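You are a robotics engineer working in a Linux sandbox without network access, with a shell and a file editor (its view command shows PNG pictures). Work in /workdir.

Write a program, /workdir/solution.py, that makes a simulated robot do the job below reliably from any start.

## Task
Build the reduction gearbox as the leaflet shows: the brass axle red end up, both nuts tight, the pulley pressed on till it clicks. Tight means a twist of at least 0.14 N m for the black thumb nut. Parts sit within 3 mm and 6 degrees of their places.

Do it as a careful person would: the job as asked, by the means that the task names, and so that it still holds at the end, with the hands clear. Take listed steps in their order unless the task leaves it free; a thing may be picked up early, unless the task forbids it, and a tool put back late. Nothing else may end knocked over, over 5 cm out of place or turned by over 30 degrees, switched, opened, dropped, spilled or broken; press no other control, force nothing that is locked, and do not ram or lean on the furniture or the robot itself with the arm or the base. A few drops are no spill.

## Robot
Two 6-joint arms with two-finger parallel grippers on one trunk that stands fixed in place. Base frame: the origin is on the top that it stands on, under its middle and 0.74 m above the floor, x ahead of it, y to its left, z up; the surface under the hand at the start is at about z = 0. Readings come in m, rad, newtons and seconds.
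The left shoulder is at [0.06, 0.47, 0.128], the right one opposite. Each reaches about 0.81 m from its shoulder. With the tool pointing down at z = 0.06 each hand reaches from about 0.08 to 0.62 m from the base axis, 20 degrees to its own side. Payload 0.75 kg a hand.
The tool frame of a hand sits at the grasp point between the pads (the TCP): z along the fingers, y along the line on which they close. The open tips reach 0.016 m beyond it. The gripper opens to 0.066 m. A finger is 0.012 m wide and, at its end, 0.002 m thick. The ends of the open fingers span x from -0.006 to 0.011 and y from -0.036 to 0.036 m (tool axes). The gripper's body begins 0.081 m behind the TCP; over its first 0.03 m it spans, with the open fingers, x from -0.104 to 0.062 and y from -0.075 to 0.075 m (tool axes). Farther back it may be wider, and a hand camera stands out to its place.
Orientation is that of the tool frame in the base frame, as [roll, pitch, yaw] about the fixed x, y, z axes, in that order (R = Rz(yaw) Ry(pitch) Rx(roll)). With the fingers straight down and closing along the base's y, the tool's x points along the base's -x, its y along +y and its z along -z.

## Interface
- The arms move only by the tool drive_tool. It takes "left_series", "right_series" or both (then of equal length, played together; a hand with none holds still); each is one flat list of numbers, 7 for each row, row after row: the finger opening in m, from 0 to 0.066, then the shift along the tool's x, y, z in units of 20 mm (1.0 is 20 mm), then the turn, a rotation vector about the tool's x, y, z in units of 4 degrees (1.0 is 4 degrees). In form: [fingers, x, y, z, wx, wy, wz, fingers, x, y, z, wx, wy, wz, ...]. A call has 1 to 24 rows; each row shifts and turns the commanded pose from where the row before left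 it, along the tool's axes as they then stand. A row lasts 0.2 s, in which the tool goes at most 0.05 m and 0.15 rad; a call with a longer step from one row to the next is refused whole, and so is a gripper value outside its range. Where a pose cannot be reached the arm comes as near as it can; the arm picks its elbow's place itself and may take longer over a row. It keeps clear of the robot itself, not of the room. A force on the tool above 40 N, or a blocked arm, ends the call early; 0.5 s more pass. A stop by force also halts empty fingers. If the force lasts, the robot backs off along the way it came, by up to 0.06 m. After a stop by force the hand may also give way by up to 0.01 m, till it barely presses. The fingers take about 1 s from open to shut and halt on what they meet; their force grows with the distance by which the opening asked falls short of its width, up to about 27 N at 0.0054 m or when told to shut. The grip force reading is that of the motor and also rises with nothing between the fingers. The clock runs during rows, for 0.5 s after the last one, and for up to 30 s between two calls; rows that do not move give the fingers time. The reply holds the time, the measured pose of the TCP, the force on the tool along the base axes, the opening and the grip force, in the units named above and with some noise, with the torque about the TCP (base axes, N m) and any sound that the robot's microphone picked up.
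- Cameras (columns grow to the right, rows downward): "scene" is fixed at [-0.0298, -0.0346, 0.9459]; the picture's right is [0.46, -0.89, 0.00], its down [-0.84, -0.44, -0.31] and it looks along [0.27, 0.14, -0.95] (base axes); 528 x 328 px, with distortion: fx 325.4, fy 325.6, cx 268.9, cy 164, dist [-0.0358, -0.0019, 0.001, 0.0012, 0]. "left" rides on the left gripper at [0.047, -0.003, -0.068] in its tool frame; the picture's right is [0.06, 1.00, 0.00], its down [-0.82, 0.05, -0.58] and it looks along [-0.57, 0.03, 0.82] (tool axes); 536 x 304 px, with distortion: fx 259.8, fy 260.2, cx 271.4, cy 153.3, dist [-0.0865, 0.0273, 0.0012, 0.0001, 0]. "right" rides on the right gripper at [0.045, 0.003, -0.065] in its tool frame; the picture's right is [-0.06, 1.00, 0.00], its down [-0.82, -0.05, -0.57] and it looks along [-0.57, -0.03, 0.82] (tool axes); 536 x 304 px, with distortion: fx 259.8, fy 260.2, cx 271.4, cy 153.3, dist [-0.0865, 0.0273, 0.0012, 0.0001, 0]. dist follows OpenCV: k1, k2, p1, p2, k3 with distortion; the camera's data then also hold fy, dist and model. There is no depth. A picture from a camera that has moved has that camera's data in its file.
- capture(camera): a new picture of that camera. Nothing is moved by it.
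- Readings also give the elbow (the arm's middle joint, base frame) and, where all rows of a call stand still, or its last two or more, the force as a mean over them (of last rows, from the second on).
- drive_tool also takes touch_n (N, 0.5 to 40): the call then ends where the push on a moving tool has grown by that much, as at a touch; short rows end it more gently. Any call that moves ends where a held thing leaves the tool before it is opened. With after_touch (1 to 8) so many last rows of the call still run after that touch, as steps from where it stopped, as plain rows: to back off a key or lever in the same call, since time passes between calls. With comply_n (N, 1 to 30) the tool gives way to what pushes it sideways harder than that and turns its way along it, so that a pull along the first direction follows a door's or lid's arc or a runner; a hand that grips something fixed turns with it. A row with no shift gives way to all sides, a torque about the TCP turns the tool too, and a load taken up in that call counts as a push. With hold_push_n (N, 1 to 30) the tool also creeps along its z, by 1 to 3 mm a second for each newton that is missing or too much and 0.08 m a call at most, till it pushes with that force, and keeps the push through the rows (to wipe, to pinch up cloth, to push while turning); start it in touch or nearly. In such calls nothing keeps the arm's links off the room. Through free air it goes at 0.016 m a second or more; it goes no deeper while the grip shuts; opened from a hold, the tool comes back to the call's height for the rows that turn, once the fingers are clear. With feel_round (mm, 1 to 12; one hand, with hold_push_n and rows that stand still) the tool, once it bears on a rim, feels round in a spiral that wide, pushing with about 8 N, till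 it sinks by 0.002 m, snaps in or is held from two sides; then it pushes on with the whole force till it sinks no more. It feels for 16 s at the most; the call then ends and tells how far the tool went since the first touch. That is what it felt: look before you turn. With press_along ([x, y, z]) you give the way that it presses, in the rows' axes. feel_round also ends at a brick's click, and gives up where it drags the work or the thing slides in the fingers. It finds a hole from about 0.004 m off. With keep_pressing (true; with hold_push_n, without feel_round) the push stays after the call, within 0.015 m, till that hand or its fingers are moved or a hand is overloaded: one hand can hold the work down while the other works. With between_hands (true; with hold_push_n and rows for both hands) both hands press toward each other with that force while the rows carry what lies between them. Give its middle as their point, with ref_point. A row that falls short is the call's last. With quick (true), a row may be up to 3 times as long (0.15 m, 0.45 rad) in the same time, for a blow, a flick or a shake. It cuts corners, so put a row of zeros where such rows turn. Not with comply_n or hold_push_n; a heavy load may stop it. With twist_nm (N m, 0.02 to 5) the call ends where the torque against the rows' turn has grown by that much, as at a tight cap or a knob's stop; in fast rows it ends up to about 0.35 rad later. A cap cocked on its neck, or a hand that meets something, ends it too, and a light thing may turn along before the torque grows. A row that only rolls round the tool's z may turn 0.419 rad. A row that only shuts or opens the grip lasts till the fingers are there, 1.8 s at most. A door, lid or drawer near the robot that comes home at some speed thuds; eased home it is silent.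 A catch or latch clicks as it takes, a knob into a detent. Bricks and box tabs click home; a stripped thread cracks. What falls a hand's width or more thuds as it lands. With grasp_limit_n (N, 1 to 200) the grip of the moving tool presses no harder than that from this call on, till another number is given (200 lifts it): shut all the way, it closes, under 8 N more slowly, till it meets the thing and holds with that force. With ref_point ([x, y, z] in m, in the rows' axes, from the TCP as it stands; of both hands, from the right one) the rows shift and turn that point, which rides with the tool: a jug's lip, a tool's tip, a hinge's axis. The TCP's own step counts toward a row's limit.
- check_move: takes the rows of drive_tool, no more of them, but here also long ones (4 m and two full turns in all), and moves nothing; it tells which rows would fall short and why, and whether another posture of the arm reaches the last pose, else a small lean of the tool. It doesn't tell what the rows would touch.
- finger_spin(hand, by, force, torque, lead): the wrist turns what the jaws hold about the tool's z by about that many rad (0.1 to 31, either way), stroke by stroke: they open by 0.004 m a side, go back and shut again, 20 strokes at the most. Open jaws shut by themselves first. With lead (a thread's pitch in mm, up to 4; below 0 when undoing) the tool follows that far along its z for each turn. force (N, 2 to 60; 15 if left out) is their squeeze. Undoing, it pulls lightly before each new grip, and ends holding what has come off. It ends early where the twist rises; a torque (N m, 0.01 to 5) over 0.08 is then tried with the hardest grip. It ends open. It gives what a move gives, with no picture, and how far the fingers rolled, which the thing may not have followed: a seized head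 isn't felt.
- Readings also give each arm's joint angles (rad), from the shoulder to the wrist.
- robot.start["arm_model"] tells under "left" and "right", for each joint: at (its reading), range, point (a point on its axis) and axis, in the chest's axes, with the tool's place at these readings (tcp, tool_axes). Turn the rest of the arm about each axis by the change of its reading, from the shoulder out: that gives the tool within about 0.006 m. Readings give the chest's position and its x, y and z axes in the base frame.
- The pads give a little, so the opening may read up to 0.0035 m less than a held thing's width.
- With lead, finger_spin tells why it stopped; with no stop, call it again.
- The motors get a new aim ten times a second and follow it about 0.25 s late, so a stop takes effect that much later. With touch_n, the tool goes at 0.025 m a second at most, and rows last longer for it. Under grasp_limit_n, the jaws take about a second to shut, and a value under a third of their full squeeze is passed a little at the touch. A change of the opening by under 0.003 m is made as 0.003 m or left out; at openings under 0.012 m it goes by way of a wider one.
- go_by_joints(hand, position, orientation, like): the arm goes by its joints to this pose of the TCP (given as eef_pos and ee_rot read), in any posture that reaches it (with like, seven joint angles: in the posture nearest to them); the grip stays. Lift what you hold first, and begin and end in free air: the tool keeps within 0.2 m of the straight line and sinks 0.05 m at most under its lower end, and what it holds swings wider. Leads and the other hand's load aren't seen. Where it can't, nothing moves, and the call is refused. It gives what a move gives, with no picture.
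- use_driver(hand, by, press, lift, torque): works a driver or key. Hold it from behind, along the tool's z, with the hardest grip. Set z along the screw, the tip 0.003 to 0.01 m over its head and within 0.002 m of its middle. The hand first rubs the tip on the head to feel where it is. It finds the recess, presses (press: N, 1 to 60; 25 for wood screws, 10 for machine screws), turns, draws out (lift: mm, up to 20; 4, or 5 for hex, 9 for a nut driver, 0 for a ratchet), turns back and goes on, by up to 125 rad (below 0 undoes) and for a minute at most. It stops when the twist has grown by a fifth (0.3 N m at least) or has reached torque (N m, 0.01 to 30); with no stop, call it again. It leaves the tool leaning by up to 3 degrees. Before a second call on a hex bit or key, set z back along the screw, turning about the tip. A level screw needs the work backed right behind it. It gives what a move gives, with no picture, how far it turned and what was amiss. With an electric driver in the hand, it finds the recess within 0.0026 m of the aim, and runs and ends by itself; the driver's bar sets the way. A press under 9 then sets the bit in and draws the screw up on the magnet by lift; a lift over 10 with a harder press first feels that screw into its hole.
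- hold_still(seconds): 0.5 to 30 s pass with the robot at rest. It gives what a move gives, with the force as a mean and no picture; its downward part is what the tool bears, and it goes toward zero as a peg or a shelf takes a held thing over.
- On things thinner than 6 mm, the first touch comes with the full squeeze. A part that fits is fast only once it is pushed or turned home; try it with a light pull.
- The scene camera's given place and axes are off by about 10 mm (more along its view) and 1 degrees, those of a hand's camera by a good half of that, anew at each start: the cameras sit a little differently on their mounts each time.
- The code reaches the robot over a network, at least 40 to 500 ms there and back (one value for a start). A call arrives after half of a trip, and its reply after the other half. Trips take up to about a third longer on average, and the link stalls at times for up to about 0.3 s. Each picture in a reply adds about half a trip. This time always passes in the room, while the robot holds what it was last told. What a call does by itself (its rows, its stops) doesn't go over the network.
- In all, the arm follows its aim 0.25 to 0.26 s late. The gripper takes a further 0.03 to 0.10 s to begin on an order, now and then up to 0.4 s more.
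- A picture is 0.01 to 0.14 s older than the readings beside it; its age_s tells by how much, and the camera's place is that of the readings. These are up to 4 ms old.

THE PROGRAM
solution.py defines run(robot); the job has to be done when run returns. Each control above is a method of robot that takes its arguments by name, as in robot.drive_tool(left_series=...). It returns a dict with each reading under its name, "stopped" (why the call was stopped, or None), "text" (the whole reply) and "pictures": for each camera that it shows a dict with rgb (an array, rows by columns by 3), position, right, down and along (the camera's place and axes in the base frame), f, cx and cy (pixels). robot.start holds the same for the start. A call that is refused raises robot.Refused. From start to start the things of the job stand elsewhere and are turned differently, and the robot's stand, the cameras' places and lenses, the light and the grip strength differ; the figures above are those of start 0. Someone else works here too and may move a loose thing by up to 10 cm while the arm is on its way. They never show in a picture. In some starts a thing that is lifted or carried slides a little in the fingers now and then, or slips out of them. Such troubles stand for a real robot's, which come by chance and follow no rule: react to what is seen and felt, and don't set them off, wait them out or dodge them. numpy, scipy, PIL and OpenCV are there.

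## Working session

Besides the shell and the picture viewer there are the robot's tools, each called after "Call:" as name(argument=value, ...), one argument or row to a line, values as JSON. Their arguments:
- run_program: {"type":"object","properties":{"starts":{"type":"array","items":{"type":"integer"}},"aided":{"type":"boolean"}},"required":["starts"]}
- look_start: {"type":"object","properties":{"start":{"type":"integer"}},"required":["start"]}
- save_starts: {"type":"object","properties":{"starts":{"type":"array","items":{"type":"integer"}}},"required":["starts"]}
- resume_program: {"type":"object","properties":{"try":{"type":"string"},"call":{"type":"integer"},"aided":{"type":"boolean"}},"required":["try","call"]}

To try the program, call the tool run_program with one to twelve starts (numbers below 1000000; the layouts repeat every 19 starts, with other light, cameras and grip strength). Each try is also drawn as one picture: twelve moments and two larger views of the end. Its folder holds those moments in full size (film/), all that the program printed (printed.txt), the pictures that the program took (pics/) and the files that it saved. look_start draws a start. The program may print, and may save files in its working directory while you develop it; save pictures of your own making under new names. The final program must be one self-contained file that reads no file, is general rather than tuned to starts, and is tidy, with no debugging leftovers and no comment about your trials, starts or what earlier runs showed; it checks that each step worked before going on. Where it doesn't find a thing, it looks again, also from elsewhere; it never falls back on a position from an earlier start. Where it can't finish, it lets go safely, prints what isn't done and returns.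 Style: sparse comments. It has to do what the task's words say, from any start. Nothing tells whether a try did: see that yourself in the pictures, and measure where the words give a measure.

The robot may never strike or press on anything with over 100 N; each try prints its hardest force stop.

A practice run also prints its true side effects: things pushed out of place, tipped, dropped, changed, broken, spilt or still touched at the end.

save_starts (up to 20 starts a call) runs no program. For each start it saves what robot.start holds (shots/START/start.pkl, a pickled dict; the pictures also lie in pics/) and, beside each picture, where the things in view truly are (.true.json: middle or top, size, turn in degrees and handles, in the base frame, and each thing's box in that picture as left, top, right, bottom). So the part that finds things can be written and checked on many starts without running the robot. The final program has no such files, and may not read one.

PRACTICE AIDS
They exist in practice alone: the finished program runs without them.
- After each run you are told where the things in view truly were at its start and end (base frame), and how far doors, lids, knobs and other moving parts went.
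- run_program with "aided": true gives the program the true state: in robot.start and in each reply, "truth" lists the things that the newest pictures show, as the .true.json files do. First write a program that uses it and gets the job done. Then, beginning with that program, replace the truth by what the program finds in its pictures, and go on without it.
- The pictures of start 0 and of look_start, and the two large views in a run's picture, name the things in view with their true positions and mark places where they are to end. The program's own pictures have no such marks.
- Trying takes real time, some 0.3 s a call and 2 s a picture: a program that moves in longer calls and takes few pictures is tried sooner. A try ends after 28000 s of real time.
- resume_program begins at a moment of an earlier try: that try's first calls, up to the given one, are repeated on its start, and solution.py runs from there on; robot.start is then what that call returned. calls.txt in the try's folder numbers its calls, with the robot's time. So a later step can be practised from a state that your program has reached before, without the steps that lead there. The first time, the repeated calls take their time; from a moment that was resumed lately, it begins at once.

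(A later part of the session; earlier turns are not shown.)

View /tmp/m.png

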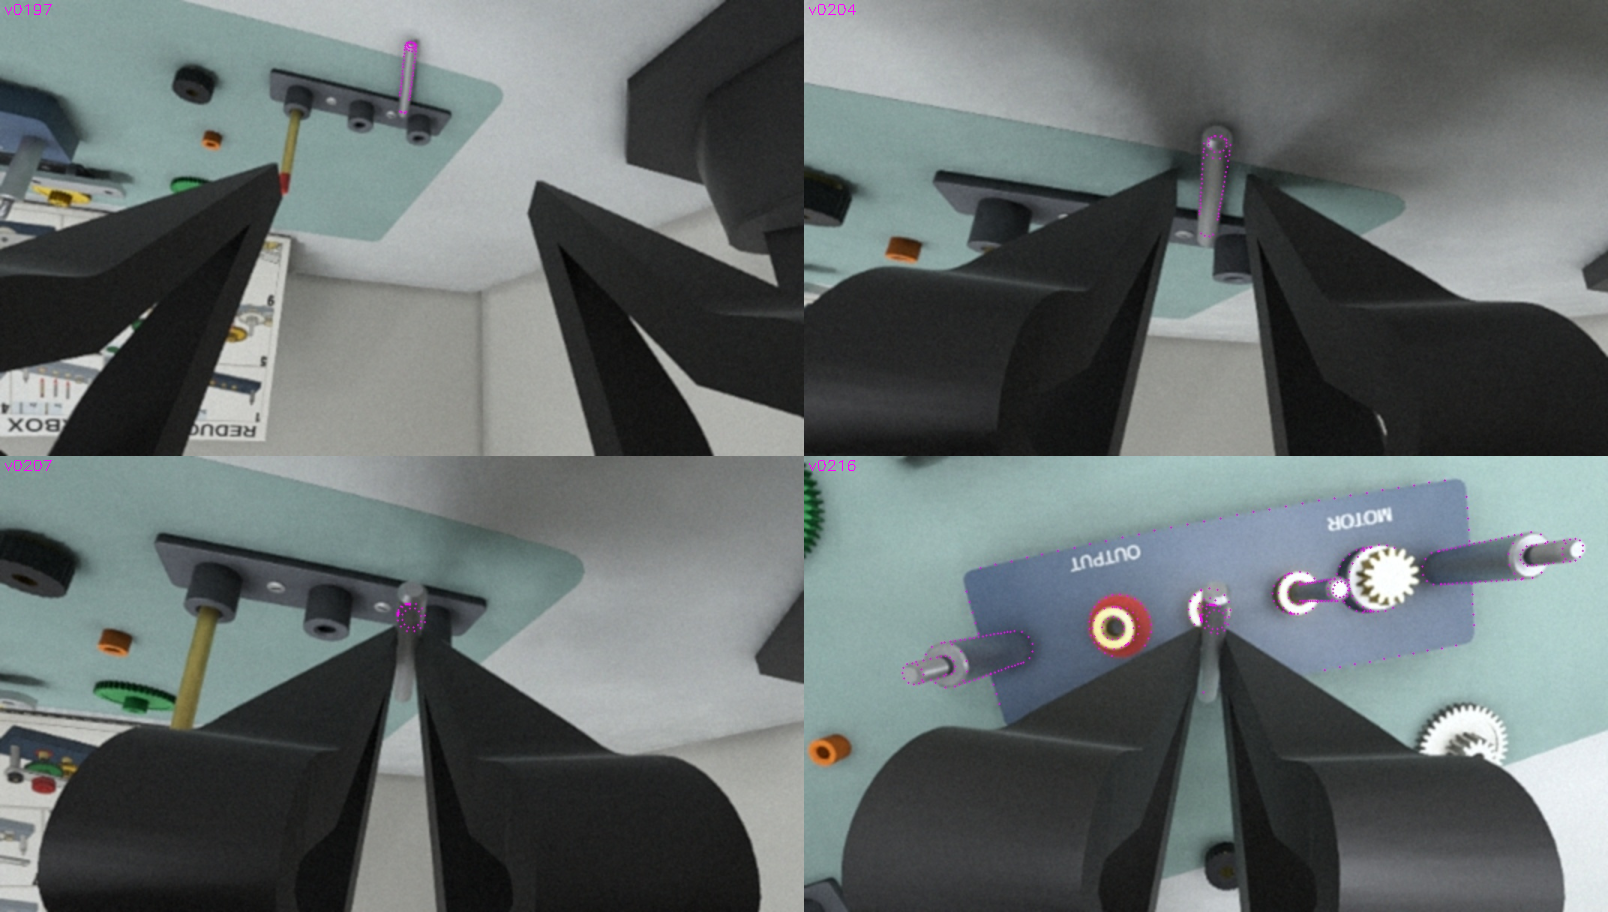

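```bash
cd /workdir && awk -F'[][]' '$2>=255 && $2<=300' runs/046_start73/trace.txt | cut -c1-220 | head -30; echo; awk -F'[][]' '$2>=178 && $2<=215' runs/046_start76/trace.txt | cut -c1-220 | head -30; ls runs/046_start73/v02[7-9]* runs/046_start76/v0{19,20}*
```

```text
[260] bed 0.78 0.84 [-0.4  0.4  0.3  0.2  0.   0.1] at [273.6 147.7   0.3] true None
[260] inspect steel axle 0.68 0.74 [-0.  -0.2 -1.9] or 0.66 [ 0.1 -0.2  0.4] true None
[260] === plan Step(kind='steel axle', x=7.4, seat=22, low=22, mouth=34) steel axle 1.05 left lean 16.00 [-0.8 -0.1  2.4 -0.3  1.   2.2]
[264] sees steel axle 0.81 0.75 [ 0.5 -0.4 -0.2 -0.   0.1 -0. ] in tool [ 11.7  -2.1 129.2] true None
[266] settled 0 [-1.6 -1.5 -0.5] [-0.3 -0.6 -0.1]
[267] sees steel axle 0.86 0.78 [ 0.2  0.7  0.1 -0.  -0.1  0. ] in tool [25.1 -2.9 77.8] true None
[268] settled 0 [ 1.   0.6 -1.3] [ 1.2 -1.5 -0.5]
[269] sees steel axle 0.81 0.78 [-0.1  0.   0.1  0.  -0.   0. ] in tool [12.5 -1.8 47.6] true None
[270] settled 0 [-0.1  0.4  0.8] [-1.1  1.6  0.2]
[271] sees steel axle 0.81 0.75 [-0.2 -0.3  0.1 -0.  -0.   0. ] in tool [12.8 -1.6 44.5] true None
[272] shut 4.60 26.90 [-0.7  1.2  0.1]
[274] held 4.60 0.87 0.77 moved [-0.   0.1 -0. ] up [-15.3  -0.2] est [182.3 269.7  37.1] true None
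[274] === deliver 0.17 22 [-1.1  0.3  1.8  0.3  1.2 -2.2]
[275] TROUBLE the part slipped out of the fingers ['stopped in row 5 (left hand): the held thing left the tool; the commanded pose is now the measured one']
[281] search steel axle [(np.float64(0.54), 'lying steel axle', array([163., 216.,   0.]), 2.4), (np.float64(0.53), 'lying steel axle', array([ 77., 558.,   0.]), 2.27)] true None
[284] search steel axle [(np.float64(0.7), 'lying steel axle', array([164., 219.,   0.]), 2.47), (np.float64(0.7), 'lying steel axle', array([164., 218.,   0.]), 2.4), (np.float64(0.48), 'lying steel axle', array([252., 
[288] search steel axle [(np.float64(0.75), 'lying steel axle', array([165., 221.,   0.]), 2.51), (np.float64(0.57), 'lying steel axle', array([164., 220.,   0.]), 2.43)] true None
[288] TROUBLE the steel axle is out of reach 
[295] search steel axle [(np.float64(0.55), 'lying steel axle', array([163., 219.,   0.]), 2.48)] true None
[298] search steel axle [(np.float64(0.7), 'lying steel axle', array([164., 219.,   0.]), 2.46), (np.float64(0.67), 'lying steel axle', array([164., 218.,   0.]), 2.4)] true None

[178] sees steel axle 0.82 0.77 [ 0.1 -0.3  0.1 -0.2 -0.2  0.2] in tool [ 5.   0.1 48.3] true None
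[179] settled 0 [-0.4  0.4 -0.1] [-0.8  0.8  0.8]
[180] sees steel axle 0.83 0.75 [-0.1  0.4  0.1  0.  -0.1  0. ] in tool [ 6.   0.7 44.4] true None
[181] shut 4.60 26.10 [ 1.3 -0.4  0.1]
[183] held 4.60 0.76 0.71 moved [ 0.7 -0.1  0. ] up [-7.5 -0.1] est [226.1 324.8  36.2] true None
[183] === deliver 0.84 22 [-1.4  0.7  1.   0.1  1.3 -0.6]
[185] TROUBLE the part slipped out of the fingers ['heard: thud', 'stopped in row 15 (left hand): the held thing left the tool; the commanded pose is now the measured one']
[191] search steel axle [] true None
[193] search steel axle [(np.float64(0.71), 'lying steel axle', array([168., -52.,  22.]), 1.42)] true None
[195] search steel axle [(np.float64(0.75), 'lying steel axle', array([168., -51.,  22.]), 1.4)] true None
[197] search steel axle [(np.float64(0.76), 'lying steel axle', array([167., -52.,  22.]), 1.42)] true None
[197] TROUBLE the steel axle is out of reach 
[203] search steel axle [(np.float64(0.7), 'lying steel axle', array([168., -53.,  22.]), 1.43)] true None
[205] search steel axle [(np.float64(0.74), 'lying steel axle', array([168., -52.,  22.]), 1.43)] true None
[207] search steel axle [(np.float64(0.76), 'lying steel axle', array([167., -52.,  22.]), 1.43)] true None
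[207] TROUBLE the steel axle is out of reach 
[213] search steel axle [] true None
[215] search steel axle [] true None
runs/046_start73/v0271.jpg
runs/046_start73/v0274.jpg
runs/046_start73/v0281.jpg
runs/046_start73/v0284.jpg
runs/046_start73/v0288.jpg
runs/046_start73/v0295.jpg
runs/046_start73/v0298.jpg
runs/046_start76/v0191.jpg
runs/046_start76/v0193.jpg
runs/046_start76/v0195.jpg
runs/046_start76/v0197.jpg
runs/046_start76/v0203.jpg
runs/046_start76/v0205.jpg
runs/046_start76/v0207.jpg
```

```bash
cd /workdir && sed -n '/^class Fit/,$p' src/c_vision.py | sed -n '1,260p'
```

```text
class Fit(NamedTuple):
    """A shape found in a picture. The last three tell what the picture alone says, in the camera's frame."""
    pose: np.ndarray
    spread: np.ndarray
    support: float
    seen: float
    relative: np.ndarray
    information: np.ndarray
    pull: np.ndarray


def spread_of(*sigmas):
    """Covariance of a twist, from three spreads in mm and three in degrees."""
    return np.diag(np.r_[sigmas[:3], np.radians(sigmas[3:])] ** 2)


@lru_cache(None)
def paint_kernels(size, yaw, step):
    """Averaging kernels over a patch of paint and over a band round it."""
    n = int((norm(size) + 10) / step)
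    points = grid(*[np.arange(-n, n + 1) * step] * 2) @ rot(0, 0, yaw)[:2, :2]
    out = (abs(points) - size).max(1) if np.ndim(size) else norm(points, axis=1) - size
    return [(mask / mask.sum()).astype(np.float32).reshape(2 * n + 1, -1) for mask in (out < 0, abs(out - 5) < 3)]


class View:
    """A picture of a hand's camera."""

    def __init__(self, picture, arm):
        self.arm, self.gap = arm, arm.gap
        self.q = arm.solve(camera_pose(picture) @ inv(arm.told_mount))
        self.focal = np.array([picture['f'], picture['fy']])
        self.centre = np.array([picture['cx'], picture['cy']])
        self.lens = picture['dist']
        self.rgb = picture['rgb']
        self.size = np.array(self.rgb.shape[1::-1])
        self.prepare()

    def prepare(self):
        """Takes up the arm's present calibration."""
        self.tool = self.arm.pose(self.q)
        self.camera = self.tool @ self.arm.mount
        self.eye = self.camera[:3, 3]
        self.free = np.ones(self.rgb.shape[:2], np.uint8)
        for side in (-1, 1):
            corners = apply(inv(self.arm.mount), finger_corners(self.gap, side))
            outline = np.vstack([segment(a, b, 2)[:, :3] for a, b in itertools.combinations(corners, 2)] + [corners])
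            hull = cv2.convexHull(self.project(outline[outline[:, 2] > 3]).round().astype(np.int32))
            cv2.fillConvexPoly(self.free, hull, 0)
        self.free = cv2.erode(self.free, np.ones((5, 5), np.uint8), borderValue=0)

    @property
    @lru_cache(2)
    def image(self):
        return cv2.GaussianBlur(self.rgb.astype(np.float32) / 255, (0, 0), 0.6)

    @property
    @lru_cache(2)
    def slopes(self):
        root = np.sqrt(self.image + 0.05)
        u, v = (cv2.Sobel(root, cv2.CV_32F, *order, scale=0.25) for order in ((1, 0), (0, 1)))
        return np.dstack([(u * u).sum(2), (u * v).sum(2), (v * v).sum(2)])

    def colour(self, name):
        """A map that is about 1 higher on that colour than around it."""
        image = self.image
        hue, strength, value = cv2.split(cv2.cvtColor(image, cv2.COLOR_RGB2HSV))
        if name in TINTS:
            (low, high, least), hue = TINTS[name], (hue + 60) % 360 - 60
            tint = (np.minimum(hue - low, high - hue) / 4).clip(0, 1) * ((strength - least) / 0.12).clip(0, 1)
            return np.maximum(tint, (value - 0.93) / 0.06) if name == 'brass' else tint
        if name == 'blue':
            blue = np.log((image[..., 2] + 0.05) / (image[..., 1] + 0.05))
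            return ((blue - np.percentile(blue[self.free > 0], 30) - 0.04) / 0.06).clip(0, 1) * (value > 0.2)
        if name == 'odd':
            odd = abs(np.log((image + 0.05) / (cv2.medianBlur(self.rgb, 25) / np.float32(255) + 0.05))).max(2)
            odd = cv2.morphologyEx(odd, cv2.MORPH_CLOSE, cv2.getStructuringElement(cv2.MORPH_ELLIPSE, (7, 7)))
            return (odd / 0.2).clip(0, 1)
        if name == 'pale':
            return 3 * np.log(image.min(2).clip(0.35))
        return -np.log(value + 0.03) * (1.3 if name == 'black' else 2.5)

    def project(self, points):
        """Pixels of points in the camera's frame."""
        depth = np.maximum(points[..., 2], 1e-3)
        x, y = points[..., 0] / depth, points[..., 1] / depth
        k1, k2, p1, p2, k3 = self.lens
        r2 = np.minimum(x * x + y * y, 2.5)
        gain = 1 + r2 * (k1 + r2 * (k2 + r2 * k3))
        pixels = np.stack([x * gain + 2 * p1 * x * y + p2 * (r2 + 2 * x * x),
                           y * gain + 2 * p2 * x * y + p1 * (r2 + 2 * y * y)], -1)
        return (pixels * self.focal + self.centre).clip(-3000, 3000)

    @staticmethod
    def sample(image, pixels):
        return cv2.remap(image, pixels.astype(np.float32), None, cv2.INTER_LINEAR)

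    def shows(self, points, others=()):
        """Which of these points of the room are in plain view."""
        pixels = self.project(apply(inv(self.camera), points))
        shown = ((pixels > 2) & (pixels < self.size - 3)).all(1)
        for side in (-1, 1):
            eye, ends = (apply(inv(self.tool), p) * [1, side, 1] - [0, self.gap / 2, 0] for p in (self.eye, points))
            slopes = (ends - eye) @ FINGER_FACES[:, :3].T + 1e-12
            meets = (0.7 - FINGER_FACES @ [*eye, 1]) / slopes
            shown &= np.where(slopes < 0, meets, 0).max(1) > np.where(slopes > 0, meets, 1).min(1)
        for thing in others:
            local = inv(thing.pose)
            shown &= ~thing.shape.hides(apply(local, points), apply(local, self.eye), -0.4)
        return shown

    def outline(self, shape, pose, others):
        """A shape's edges in plain view, and their share of those that face the camera."""
        edges = shape.edges(apply(inv(pose), self.eye))
        if others is None:
            return edges, 1.
        shown = self.shows(apply(pose, edges[:, :3]), others)
        return edges[shown], shown.mean()

    def place_edges(self, edges, relative):
        pixels = self.project(apply(relative, edges[:, :3]))
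        along = self.project(apply(relative, edges[:, :3] + 0.1 * edges[:, 3:])) - pixels
        along /= norm(along, axis=1, keepdims=True) + 1e-9
        return pixels, along, along[:, ::-1] * [-1, 1]

    def search(self, shape, pose, reach, step, others=(), turns=(0,), plenty=0.06, axes=None):
        """The pose within reach, along its own or other axes, where the shape's edges match the picture's best."""
        offsets = step * grid(*(range(-n, n + 1) for n in np.round(np.divide(reach, step)).astype(int)))
        blur = 0.35 * step * self.focal[0] / max(norm(pose[:3, 3] - self.eye), 60)
        image = cv2.GaussianBlur(self.slopes, (0, 0), blur) * hypot(1, blur)
        shifts = offsets @ (pose if axes is None else axes)[:3, :3].T
        best = -1, pose
        for turned in (pose @ flat(0, 0, turn) for turn in turns):
            edges = self.outline(shape, turned, others)[0]
            if len(edges) < 6:
                continue
            relative = inv(self.camera) @ turned
            u, v = self.place_edges(edges, relative)[2].T
            points = apply(relative, edges[:, :3]) + (shifts @ self.camera[:3, :3])[:, None]
            slopes = self.sample(image, self.project(points))
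            across = (slopes * np.c_[u * u, 2 * u * v, v * v]).sum(2).clip(0)
            along = (slopes[..., 0] + slopes[..., 2] - across).clip(0)
            contrast = (np.sqrt(across) - np.sqrt(along)).clip(0)
            scores = (contrast / (contrast + plenty)).mean(1)
            if scores.max() > best[0]:
                best = scores.max(), shift(*shifts[scores.argmax()]) @ turned
        return best[1]

    def nearest_edges(self, edges, relative, reach):
        """For each edge point: the picture's edge near it, the normal, its weight and its bright side."""
        pixels, along, normals = self.place_edges(edges, relative)
        steps = np.arange(-reach - 1, reach + 1.1, 0.5)
        line = pixels[:, None] + steps[:, None] * normals[:, None]
        profile = sum(self.sample(self.image, line + k * along[:, None]) for k in (-0.8, 0, 0.8)) / 3
        change, steps = profile[:, 2:] - profile[:, :-2], steps[1:-1]
        slope = norm(change, axis=2)
        peaks = (slope[:, 1:-1] >= slope[:, 2:]) & (slope[:, 1:-1] > slope[:, :-2])
        merit = peaks * np.sqrt(slope[:, 1:-1]) * np.exp(-0.5 * (steps[1:-1] / reach) ** 2)
        i, j = np.arange(len(edges)), merit.argmax(1) + 1
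        a, b, c = slope[i, j - 1], slope[i, j], slope[i, j + 1]
        offset = (steps[j] + 0.25 * (a - c) / np.minimum(a - 2 * b + c, -1e-9)).clip(-reach, reach)
        weights = ((b / np.sqrt(profile[i, j].mean(1) + 0.05) - 0.016) / 0.06).clip(0, 1) * peaks.any(1)
        return pixels + offset[:, None] * normals, normals, weights, np.sign(change[i, j].sum(1))

    def fit(self, shape, pose, spread, others=(), start=None, reaches=(3, 2, 1.5)):
        """Moves a shape that is expected at pose till its edges lie on the picture's.

        Bright areas may bleed over their edges, and the shape may seem a little wider or slimmer.
        """
        prior = np.diag(np.r_[np.zeros(6), 0.2 ** -2, (0.1 / shape.radius) ** -2])
        prior[:6, :6] = np.linalg.inv(spread)
        expected, relative = (inv(self.camera) @ M for M in (pose, pose if start is None else start))
        slack = np.zeros(2)
        for reach in reaches:
            edges, seen = self.outline(shape, self.camera @ relative, others)
            if len(edges) < 6:
                return Fit(pose, spread, 0., 0., expected, np.zeros((6, 6)), np.zeros(6))
            found, normals, weights, bright = self.nearest_edges(edges, relative, reach)
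            for _ in range(3):
                points = apply(relative, edges[:, :3])
                gain = normals * self.focal / points[:, 2:]
                gain = np.c_[gain, -(gain * points[:, :2]).sum(1) / points[:, 2]] @ relative[:3, :3]
                J = np.c_[gain, np.cross(edges[:, :3], gain), bright, (gain * edges[:, :3])[:, :2].sum(1)]
                miss = ((self.project(points) - found) * normals).sum(1) + J[:, 6:] @ slack
                trust = weights / (1 + (miss / (0.3 * reach)) ** 2) / 0.4 ** 2 * min(1, 60 / len(edges))
                H, g = J.T @ (J * trust[:, None]), J.T @ (trust * miss)
                step = -np.linalg.solve(H + prior, g + prior @ np.r_[untwist(inv(expected) @ relative), slack])
                relative, slack = relative @ twist(step[:6]), slack + step[6:]
        support = np.mean(np.sqrt(weights) * np.exp(-0.5 * (miss / 0.7) ** 2))
        information = H[:6, :6] - H[:6, 6:] @ np.linalg.solve((H + prior)[6:, 6:], H[6:, :6])
        pull = -np.linalg.solve(information + 0.01 * prior[:6, :6], (g + H @ step)[:6])
        return Fit(self.camera @ relative, np.linalg.inv(information + prior[:6, :6]), support, seen,
                   relative, information, pull)

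    def uncovered(self, things, floor):
        """Mask of the pixels that show neither the fingers nor what stands of these things above floor."""
        mask = np.ones_like(self.free)
        for thing in things:
            for lump in thing.shape.lumps:
                lump = apply(thing.pose, lump)
                points = apply(inv(self.camera), lump)
                points = points[points[:, 2] > 10]
                if len(points) and lump[:, 2].max() > floor + 2:
                    cv2.fillConvexPoly(mask, cv2.convexHull(self.project(points).round().astype(np.int32)), 0)
        return self.free & cv2.erode(mask, np.ones((5, 5), np.uint8))

    def contrast(self, colour, size, ground, step, yaws, mask):
        """For each yaw, a map over ground of how much a patch of that size stands out in that colour."""
        points = apply(inv(self.camera), ground)
        pixels = self.project(points)
        free = self.sample(mask, pixels) * (points[..., 2] > 20) * ((points ** 2).sum(2) < SIGHT ** 2)
        layer = np.dstack([self.sample(self.colour(colour), pixels) * free, free]).astype(np.float32)
        for yaw in yaws:
            inside, around = (cv2.filter2D(layer, -1, kernel, borderType=cv2.BORDER_CONSTANT)
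                              for kernel in paint_kernels(size, yaw, step))
            contrast = inside[..., 0] / (inside[..., 1] + 0.01) - around[..., 0] / (around[..., 1] + 0.01)
            yield np.where((inside[..., 1] > 0.6) & (around[..., 1] > 0.4) & (contrast > 0.1), contrast.clip(0, 1), -9)

    def proposals(self, shape, floor, centre, reach, most, others):
        """Poses on a level floor, near centre, where the picture has the shape's colours."""
        step = 2.5 if shape.radius < 40 else 4.
        axis = np.arange(-reach - shape.radius - 8, reach + shape.radius + 8, step, np.float32)
        ground = grid(axis + centre[0], axis + centre[1], [floor]).reshape(len(axis), len(axis), 3)
        yaws = [0.] if shape.round else np.radians(np.arange(0, 360, 7.5))
        scores = np.zeros((len(yaws), len(axis), len(axis)), np.float32)
        mask = self.uncovered(others, floor)
        for colour, x, size, z in reversed(shape.paint):
            maps = list(self.contrast(colour, size, ground + z * UP, step, yaws[:24 if np.ndim(size) else 1], mask))
            if x:
                maps = [cv2.dilate(maps[0], np.ones((3, 3), np.uint8))]
            for score, yaw, contrast in zip(scores, yaws, itertools.cycle(maps)):
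                score += np.roll(contrast, (-round(x * cos(yaw) / step), -round(x * sin(yaw) / step)), (0, 1))
            if scores.max() < 0:
                return []
        best, found = scores.max(0) / len(shape.paint), []
        while len(found) < most and best.max() > 0.25:
            i, j = np.unravel_index(best.argmax(), best.shape)
            found.append((best[i, j], flat(*ground[i, j, :2], yaws[scores[:, i, j].argmax()], floor)))
            best[np.hypot.outer(axis - axis[i], axis - axis[j]) < shape.radius + 6] = 0
        return found

    def match(self, shape, pose, reach, spread, others=()):
        """Searches near pose, within reach along its axes, and then fits."""
        if isinstance(shape, Tipped) and shape.height < 7:
            return self.gleam(shape, pose, reach, spread, others)
        small = shape.radius < 40
        turns = [0] if shape.round else np.linspace(-1, 1, 9 if small else 3) * min(5, max(reach)) / shape.radius
        if shape.teeth and norm(pose[:3, 3] - self.eye) < TEETH_RANGE:
            turns = np.arange(5) / 5 * 2 * pi / shape.teeth[0]
        step = max(0.5, max(reach) / 7, np.prod(np.add(reach, 0.25)) ** (1 / 3) / 6)
        start = self.search(shape, pose, reach, step, others, turns)
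        if small:
            pose = frame(start[:3, :3], pose[:3, 3])
        return self.fit(shape, pose, spread, others, start)

    def gleam(self, shape, pose, reach, spread, others):
        """Finds a lying axle by its bright middle, as its dark flanks fade into its shadow."""
        bright = np.log(self.image.max(2) + 0.05)
        along = np.arange(-shape.radius - 4.5, shape.radius + 5, 1.5)
        beyond = abs(along) > shape.radius
```

```bash
cd /workdir && sed -n '/def gleam/,$p' src/c_vision.py; python3 dev/mont.py /tmp/m.png 0.75 2 0 runs/046_start73/v0284.jpg runs/046_start73/v0288.jpg runs/046_start76/v0195.jpg runs/046_start76/v0197.jpg runs/046_start67/v0240.jpg runs/046_start67/v0242.jpg
```

```text
    def gleam(self, shape, pose, reach, spread, others):
        """Finds a lying axle by its bright middle, as its dark flanks fade into its shadow."""
        bright = np.log(self.image.max(2) + 0.05)
        along = np.arange(-shape.radius - 4.5, shape.radius + 5, 1.5)
        beyond = abs(along) > shape.radius
        offsets = grid(np.arange(-6, 6.1), np.arange(-reach[1], reach[1] + 0.1, 0.5), [0])
        best = 0., 0., pose
        for turned in (pose @ flat(0, 0, turn) for turn in np.radians(np.arange(-10, 10.1))):
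            line = apply(turned, grid(along, [0], [3.2]))
            across = np.cross(turned[:3, 0], line - self.eye)
            across /= norm(across, axis=1, keepdims=True)
            shown = np.all([self.shows(line + side * across, others) for side in (-3, 0, 3)], 0)
            points = line + (offsets @ turned[:3, :3].T)[:, None]
            left, middle, right = (self.sample(bright, self.project(apply(inv(self.camera), points + side * across)))
                                   for side in (-2.8, 0, 2.8))
            rise = (middle - np.maximum(left, right)).clip(0) * shown
            rise = rise / (rise + 0.08)
            scores = (rise[:, ~beyond].sum(1) - rise[:, beyond].sum(1)) / (shown[~beyond].sum() + 2)
            scores -= 0.002 * abs(offsets[:, 0])
            if scores.max() > best[0]:
                best = scores.max(), shown[~beyond].mean(), turned @ shift(*offsets[scores.argmax()])
        return Fit(best[2], spread, *best[:2], None, None, None)

    def shows_underside(self, kind, pose):
        """Whether the top of a part that is thought to be at pose looks like its underside."""
        if kind not in UNDERSIDES or (self.eye - pose[:3, 3]) @ pose[:3, 2] < 0.5 * norm(self.eye - pose[:3, 3]):
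            return False
        colour, *radii = UNDERSIDES[kind]
        rings = [apply(inv(self.camera) @ pose, circle(0, r, SHAPES[kind].height)[None, :, :3]) for r in radii]
        inner, outer = (np.median(self.sample(self.colour(colour), self.project(ring))) for ring in rings)
        trace('  underside', inner - outer) if inner - outer > 0.15 else None  # dev
        return inner - outer > 0.4

    def hunt(self, shape, pose, reach, others=()):
        """A rough search for a long thing that has been pushed and turned."""
        return self.search(shape, pose, (reach, reach, 0), 3., others, np.radians(np.arange(-15, 16, 2.5)))

    def fit_mount(self):
        """Finds where the camera truly sits, from the fingers in the picture."""
        fingers, start = Fingers(self.gap), self.tool
        for reach, step in (((20, 16, 24), 2), ((3, 3, 5), 0.5)):
            start = self.search(fingers, start, reach, step, None, plenty=0.5)
        fit = self.fit(fingers, self.tool, spread_of(8, 8, 10, 0.5, 0.5, 0.5), None, start)
        return inv(fit.relative), fit
```

View /tmp/m.png

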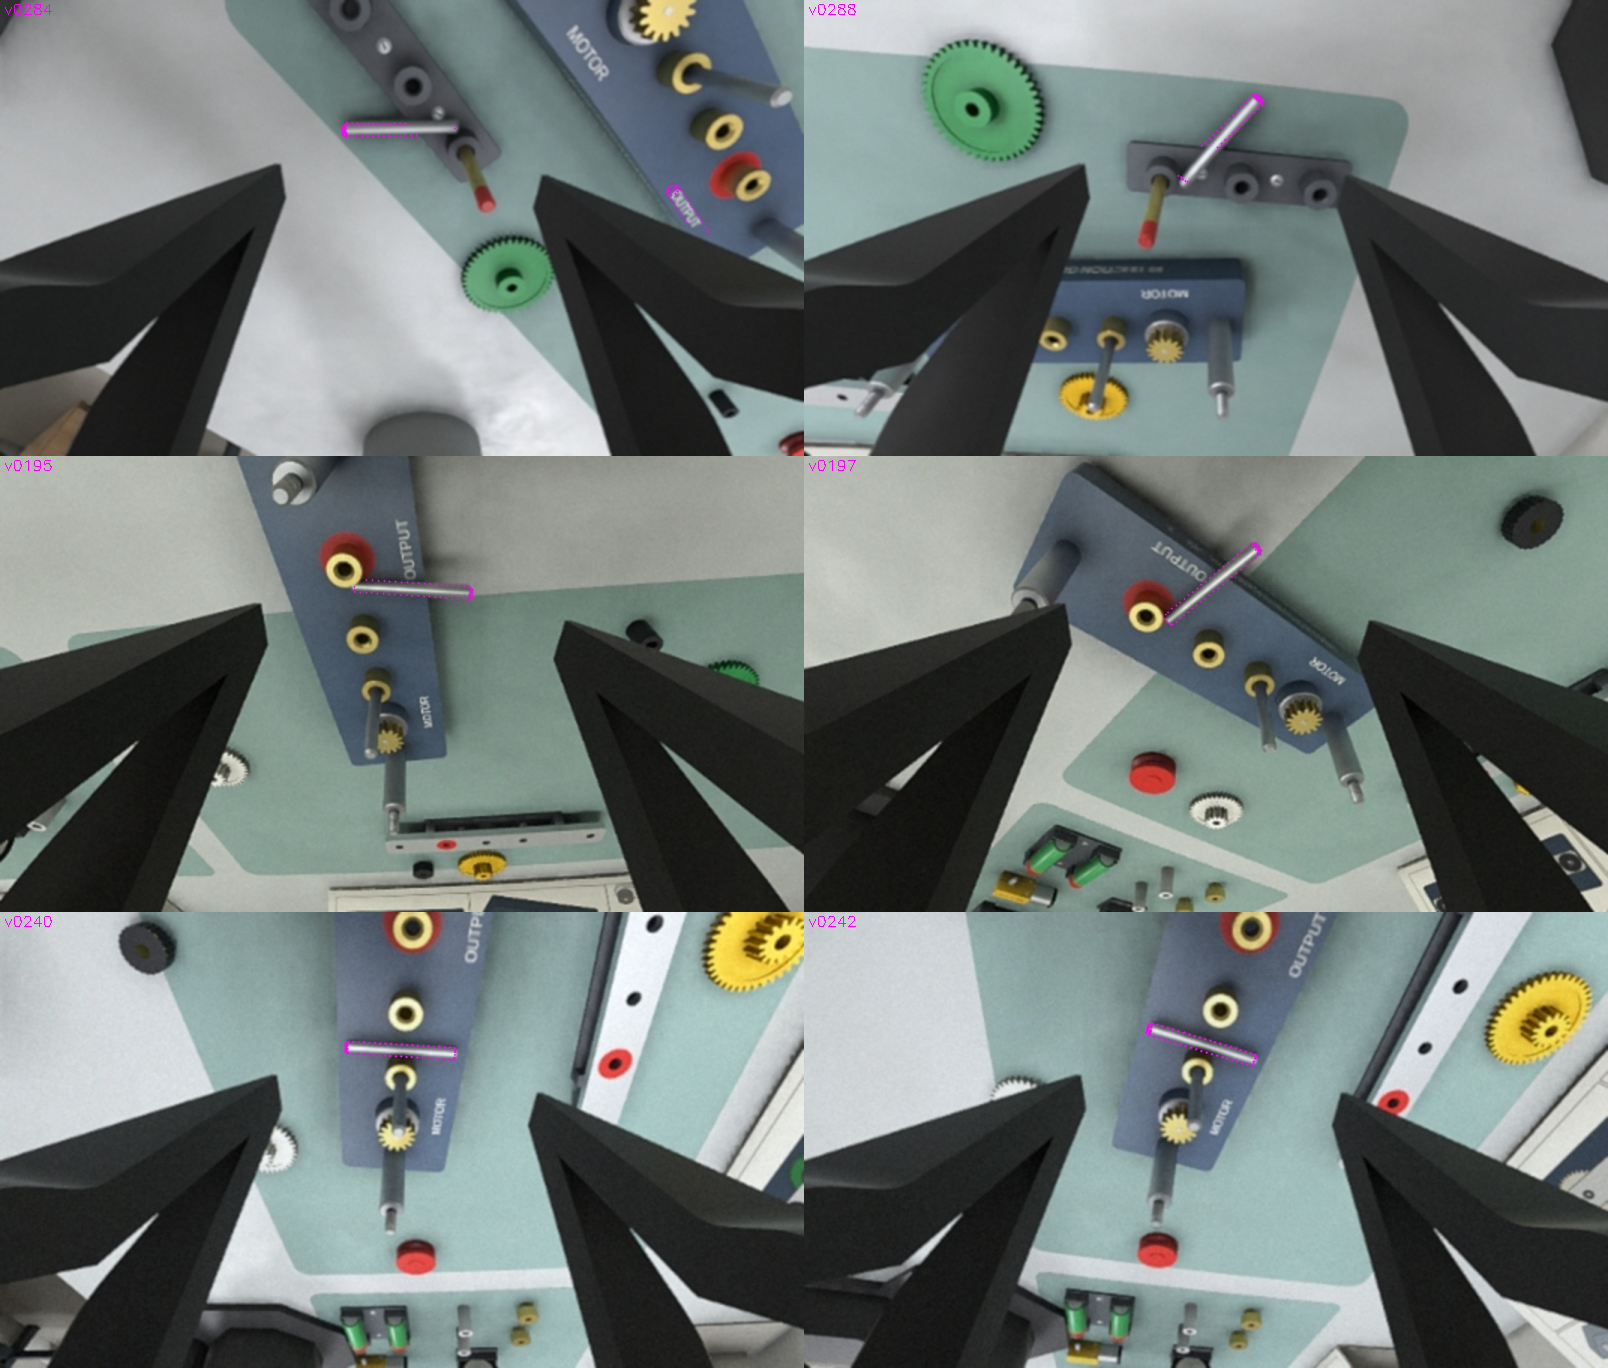

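```bash
cd /workdir && cat dev/ed.py && cat dev/x_flip.py && cat build.sh && cat src/d_arm.py | sed -n '95,262p'; grep -c "left the tool" runs/04[346]_start*/trace.txt runs/04[34]_start*/printed.txt 2>/dev/null | grep -v ':0'
```

```text
def sub(f,a,b):
    s=open(f).read(); assert s.count(a)==1,(f,a,s.count(a)); open(f,'w').write(s.replace(a,b))
def between(f,a,b,new):
    s=open(f).read(); assert s.count(a)==1,(f,a,s.count(a)); i=s.index(a); j=s.index(b,i+1); open(f,'w').write(s[:i]+new+s[j:])
G='/workdir/src/g_job.py'

def flip(job, step):
    part=job.room.all(step.kind)[0]
    best=min((job.grasps(arm,part,part.pose,radians(-40))+(arm,) for arm in job.arms), key=lambda o:o[0])
    trace('FLIP',step.kind,best[0])
    job.use(best[2]); job.pick(part,best[1])
    job.tip_over()
    if step.kind=='pulley':
        # stand it on its head: take it with the foot end up
        keep=UNDERSIDES.pop('pulley')
        for _ in range(3):
            if part.form!='pulley': job.fetch(step); job.lay_down(step)
        UNDERSIDES['pulley']=keep
    part.lost=True
def main(job):
    for k in range(N_STEPS):
        step=STEPS[job.done]
        flip(job,step)
        job.do(step); job.done+=1
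    trace('ALL DONE')
N_STEPS=1
#!/bin/bash
# build.sh final | build.sh [try call [extra.py]]
cd /workdir
if [ "$1" = final ]; then cat src/*.py | grep -v '# dev$' > solution.py
else cat src/*.py dev/log.py $3 > solution.py; [ -n "$2" ] && echo "RESUME=('$1',$2)" >> solution.py; fi
python -m py_compile solution.py && wc -l solution.py
    def rows(self, aims):
        series, last = [], self.chain(self.aim)[0]
        for aim in aims:
            T = self.chain(aim)[0]
            step = untwist(inv(last) @ T)
            series += [self.grip / 1000, *(step[:3] / 20), *(step[3:] / radians(4))]
            last = T
        return {self.side + '_series': [float(value) for value in series]}

    def send(self, aims, **options):
        """Plays a list of joint aims, one row each, and tells whether it got to the end."""
        for first in range(0, len(aims), 24):
            batch = aims[first:first + 24]
            self.read(self.robot.drive_tool(**self.rows(batch), **options))
            stopped, short = self.reply['stopped'] or '', 'out of reach' in self.reply['text']
            self.aim = self.q.copy() if stopped or short else batch[-1]
            if 'left the tool' in stopped:
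                raise Trouble('the part slipped out of the fingers')
            if short:
                raise Trouble(f'the {self.side} hand fell short of its aim')
            if stopped:
                return False
        return True

    def cramped(self, T):
        """Whether the hand is so near the robot's body that the robot may not take it there."""
        return norm(apply(T, [0, 0, -90]) - [*self.shoulder[:2], 100]) < 200 or norm(T[:2, 3]) < 125

    def admits(self, T, spare):
        """Asks the robot whether the hand can come down to T, with some room to spare."""
        body = min(self.shoulder[:2], np.zeros(2), key=lambda centre: norm(centre - T[:2, 3])) - T[:2, 3]
        T = shift(*body * spare / norm(body), 0) @ T
        start, end = (frame(M[:3, :3], (*M[:2, 3], 200)) for M in (self.pose(), T))
        path = [self.joints(start), *self.line(end, 40, self.joints(start))[::-6][::-1], self.joints(T)]
        return 'fall short' not in self.robot.check_move(**self.rows(path))['text']

    def squeeze(self, T):
        """The cost of a pose's nearness to the robot's body."""
        for spare, cost in ((0, np.inf), (4, 4), (8, 1.5)):
            if self.cramped(T) and not self.admits(T, spare):
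                return cost
        return 0

    def lead(self, q, way):
        """The aim that brings the joints to q against their sag and friction, when they come that way."""
        load = abs(self.load(q))
        sag = SAG + SAG_BY_LOAD * load + self.sag
        return q - sag + way * self.band * (FRICTION + FRICTION_BY_LOAD * load)

    def ways(self, path):
        """For each point of a joint path, the way that each joint last went; 0 for one that has stayed."""
        last, way = self.q, np.zeros(6)
        for q in path:
            moves = abs(q - last) > LEAST_MOVE
            way, last = np.where(moves, np.sign(q - last), way), np.where(moves, q, last)
            yield way

    def track(self, path, learn=True):
        """Follows a joint path. Each aim leads its joint by the friction, and at the end lets off."""
        ways = list(self.ways(path))
        aims = list(map(self.lead, path, ways))
        waits = 2 if len(path) > 1 and abs(path[-1] - path[-2]).max() > 0.02 else 1
        done = self.send(self.spaced(aims + aims[-1:] * waits + [self.lead(path[-1], 0)]))
        if done and learn:
            miss = np.clip(self.q - path[-1], -0.008, 0.008) * abs(ways[-1])
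            self.sag += 0.5 * miss
            self.band = np.clip(self.band - 0.15 * miss * ways[-1] / (FRICTION + 3 * FRICTION_BY_LOAD), 0.4, 2)
        return done

    def nudged(self, q, T, point):
        """Joint values near q that put a point of the tool where T has it, by the shoulder's pitch and the wrist."""
        q = q.copy()
        for _ in range(3):
            P = self.pose(q)
            miss = np.r_[apply(T, point) - apply(P, point), rotvec(T[:3, :3] @ P[:3, :3].T)[2]]
            q[FINE] += np.linalg.solve(self.jacobian(q, apply(P, point))[np.ix_([0, 1, 2, 5], FINE)], miss)
        return q

    def finely(self, T, point, tilt=1.):
        """Joint values for a small move. The base and the elbow stick and jerk, so they stay up to that tilt."""
        q = self.nudged(self.q, T, point)
        return q if norm(untwist(inv(T) @ self.pose(q))[3:]) < radians(tilt) else self.joints(T)

    def press(self, poses, point, force):
        """Leads the tool through poses that lie close together, while a point of it bears down with a force."""
        path = [self.finely(poses[0], point, 1.8)]
        for T in poses[1:]:
            path.append(self.nudged(path[-1], T, point))
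        give = -self.jacobian(path[0], apply(poses[0], point))[2] * force / STIFFNESS
        aims = [self.lead(q, np.r_[way[0], np.sign(give[1]), way[2:]]) + give for q, way in zip(path, self.ways(path))]
        return self.send(self.spaced(aims + aims[-1:] * 2))

    def ease(self):
        """Stops pressing, and stays."""
        self.send(self.spaced([self.lead(self.q, 0)]))

    def spaced(self, aims):
        out, last = [], self.aim
        for aim in aims:
            step = untwist(inv(self.chain(last)[0]) @ self.chain(aim)[0])
            n = int(max(norm(step[:3]) / 42, norm(step[3:]) / 0.135, abs(aim - last).max() / 0.2)) + 1
            out += [last + (aim - last) * (i + 1) / n for i in range(n)]
            last = aim
        return out

    def line(self, T, step, start=None, bow=0.):
        """Joint path on which the tool turns evenly and goes straight, or in a bow away from the robot."""
        q0, q1 = self.q if start is None else start, self.joints(T)
        A, B = self.chain(q0)[0], self.chain(q1)[0]
        spin = q1[5] - q0[5]
        n = int(max((norm(B[:3, 3] - A[:3, 3]) + bow) / step, abs(q1 - q0).max() / 0.13)) + 1
        path = []
        for t in np.arange(1, n + 1) / n:
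            z = A[:3, 2] * (1 - t) + B[:3, 2] * t
            z /= norm(z)
            y = np.cross(z, [1, 0, 0])
            y /= norm(y)
            place = A[:3, 3] * (1 - t) + B[:3, 3] * t + bow * sin(pi * t) * np.array([1, 0, 0.3])
            q = self.solve(frame(np.c_[np.cross(y, z), y, z], place))
            path.append(np.r_[q[:5], q0[5] + spin * t])
        return path

    def go(self, T, step=30., learn=True):
        return self.track(self.line(T, step), learn)

    def look(self):
        return View(self.robot.capture(camera=self.side)['pictures'][self.side], self)

    def polar(self, radius, inward, lean, height):
        yaw = -radians(inward) * np.sign(self.shoulder[1])
        place = self.shoulder[:2] + [radius * cos(yaw), radius * sin(yaw)]
        return frame(tool_down(yaw, radians(lean)), (*place, height))

    def fingers(self, gap, **options):
        self.grip = gap
        self.send([self.aim], **options)

    def roll(self, angle, pace=0.4, **options):
        """Turns the last joint alone, by pace in each row."""
        n = int(abs(angle) / pace) + 1
        return self.send([self.aim + np.eye(6)[5] * angle * (i + 1) / n for i in range(n)], **options)

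    def sync(self):
        """Gives the arm an absolute aim at the place where it stands."""
        aim = self.lead(self.q, 0)
        T = self.chain(aim)[0]
        with suppress(self.robot.Refused):
            self.read(self.robot.go_by_joints(
                hand=self.side, position=(T[:3, 3] / 1000).tolist(),
                orientation=Rotation.from_matrix(T[:3, :3]).as_euler('xyz').tolist(),
                like=np.insert(aim * self.signs, 2, 0).tolist()))
            self.aim = aim


FRICTION, FRICTION_BY_LOAD = np.array([[4, 2, 3.5, 2.5, 3, 4], [0, 2.6, 2, 0, 0, 0]]) / 1000
SAG, SAG_BY_LOAD = np.array([[0, -4, 0, 0, -1, 0], [0, 5, 3.5, 0, 0, 0]]) / 1000
LEAST_MOVE = np.array([1, 2.5, 1, 1, 1, 1]) / 1000
STIFFNESS = np.array([160, 320, 320, 70, 70, 70]) * 1000.
JOINT_WOBBLE = np.radians([0.07, 0.07, 0.07, 0.2, 0.15, 0.15])
OFFSET_PRIOR = spread_of(0.6, 0.6, 1.5, 0.25, 0.25, 0.25)
HAND_MASS = np.array([-10., 0., -110.])
ERROR_PRIOR = np.radians([0.7, 0.7, 0.7, 2.5, 2.5, 3., .1, .1, .5, .5, .2, .2])


def camera_pose(picture):
    U, _, V = np.linalg.svd(np.array([picture['right'], picture['down'], picture['along']]).T)
    return frame(U @ V, np.array(picture['position']) * 1000)

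runs/046_start67/trace.txt:1
runs/046_start69/trace.txt:1
runs/046_start70/trace.txt:1
runs/046_start73/trace.txt:1
runs/046_start74/trace.txt:1
runs/046_start75/trace.txt:1
runs/046_start76/trace.txt:1
runs/043_start52/printed.txt:1
runs/044_start61/printed.txt:1
runs/044_start62/printed.txt:1
runs/044_start63/printed.txt:1
```

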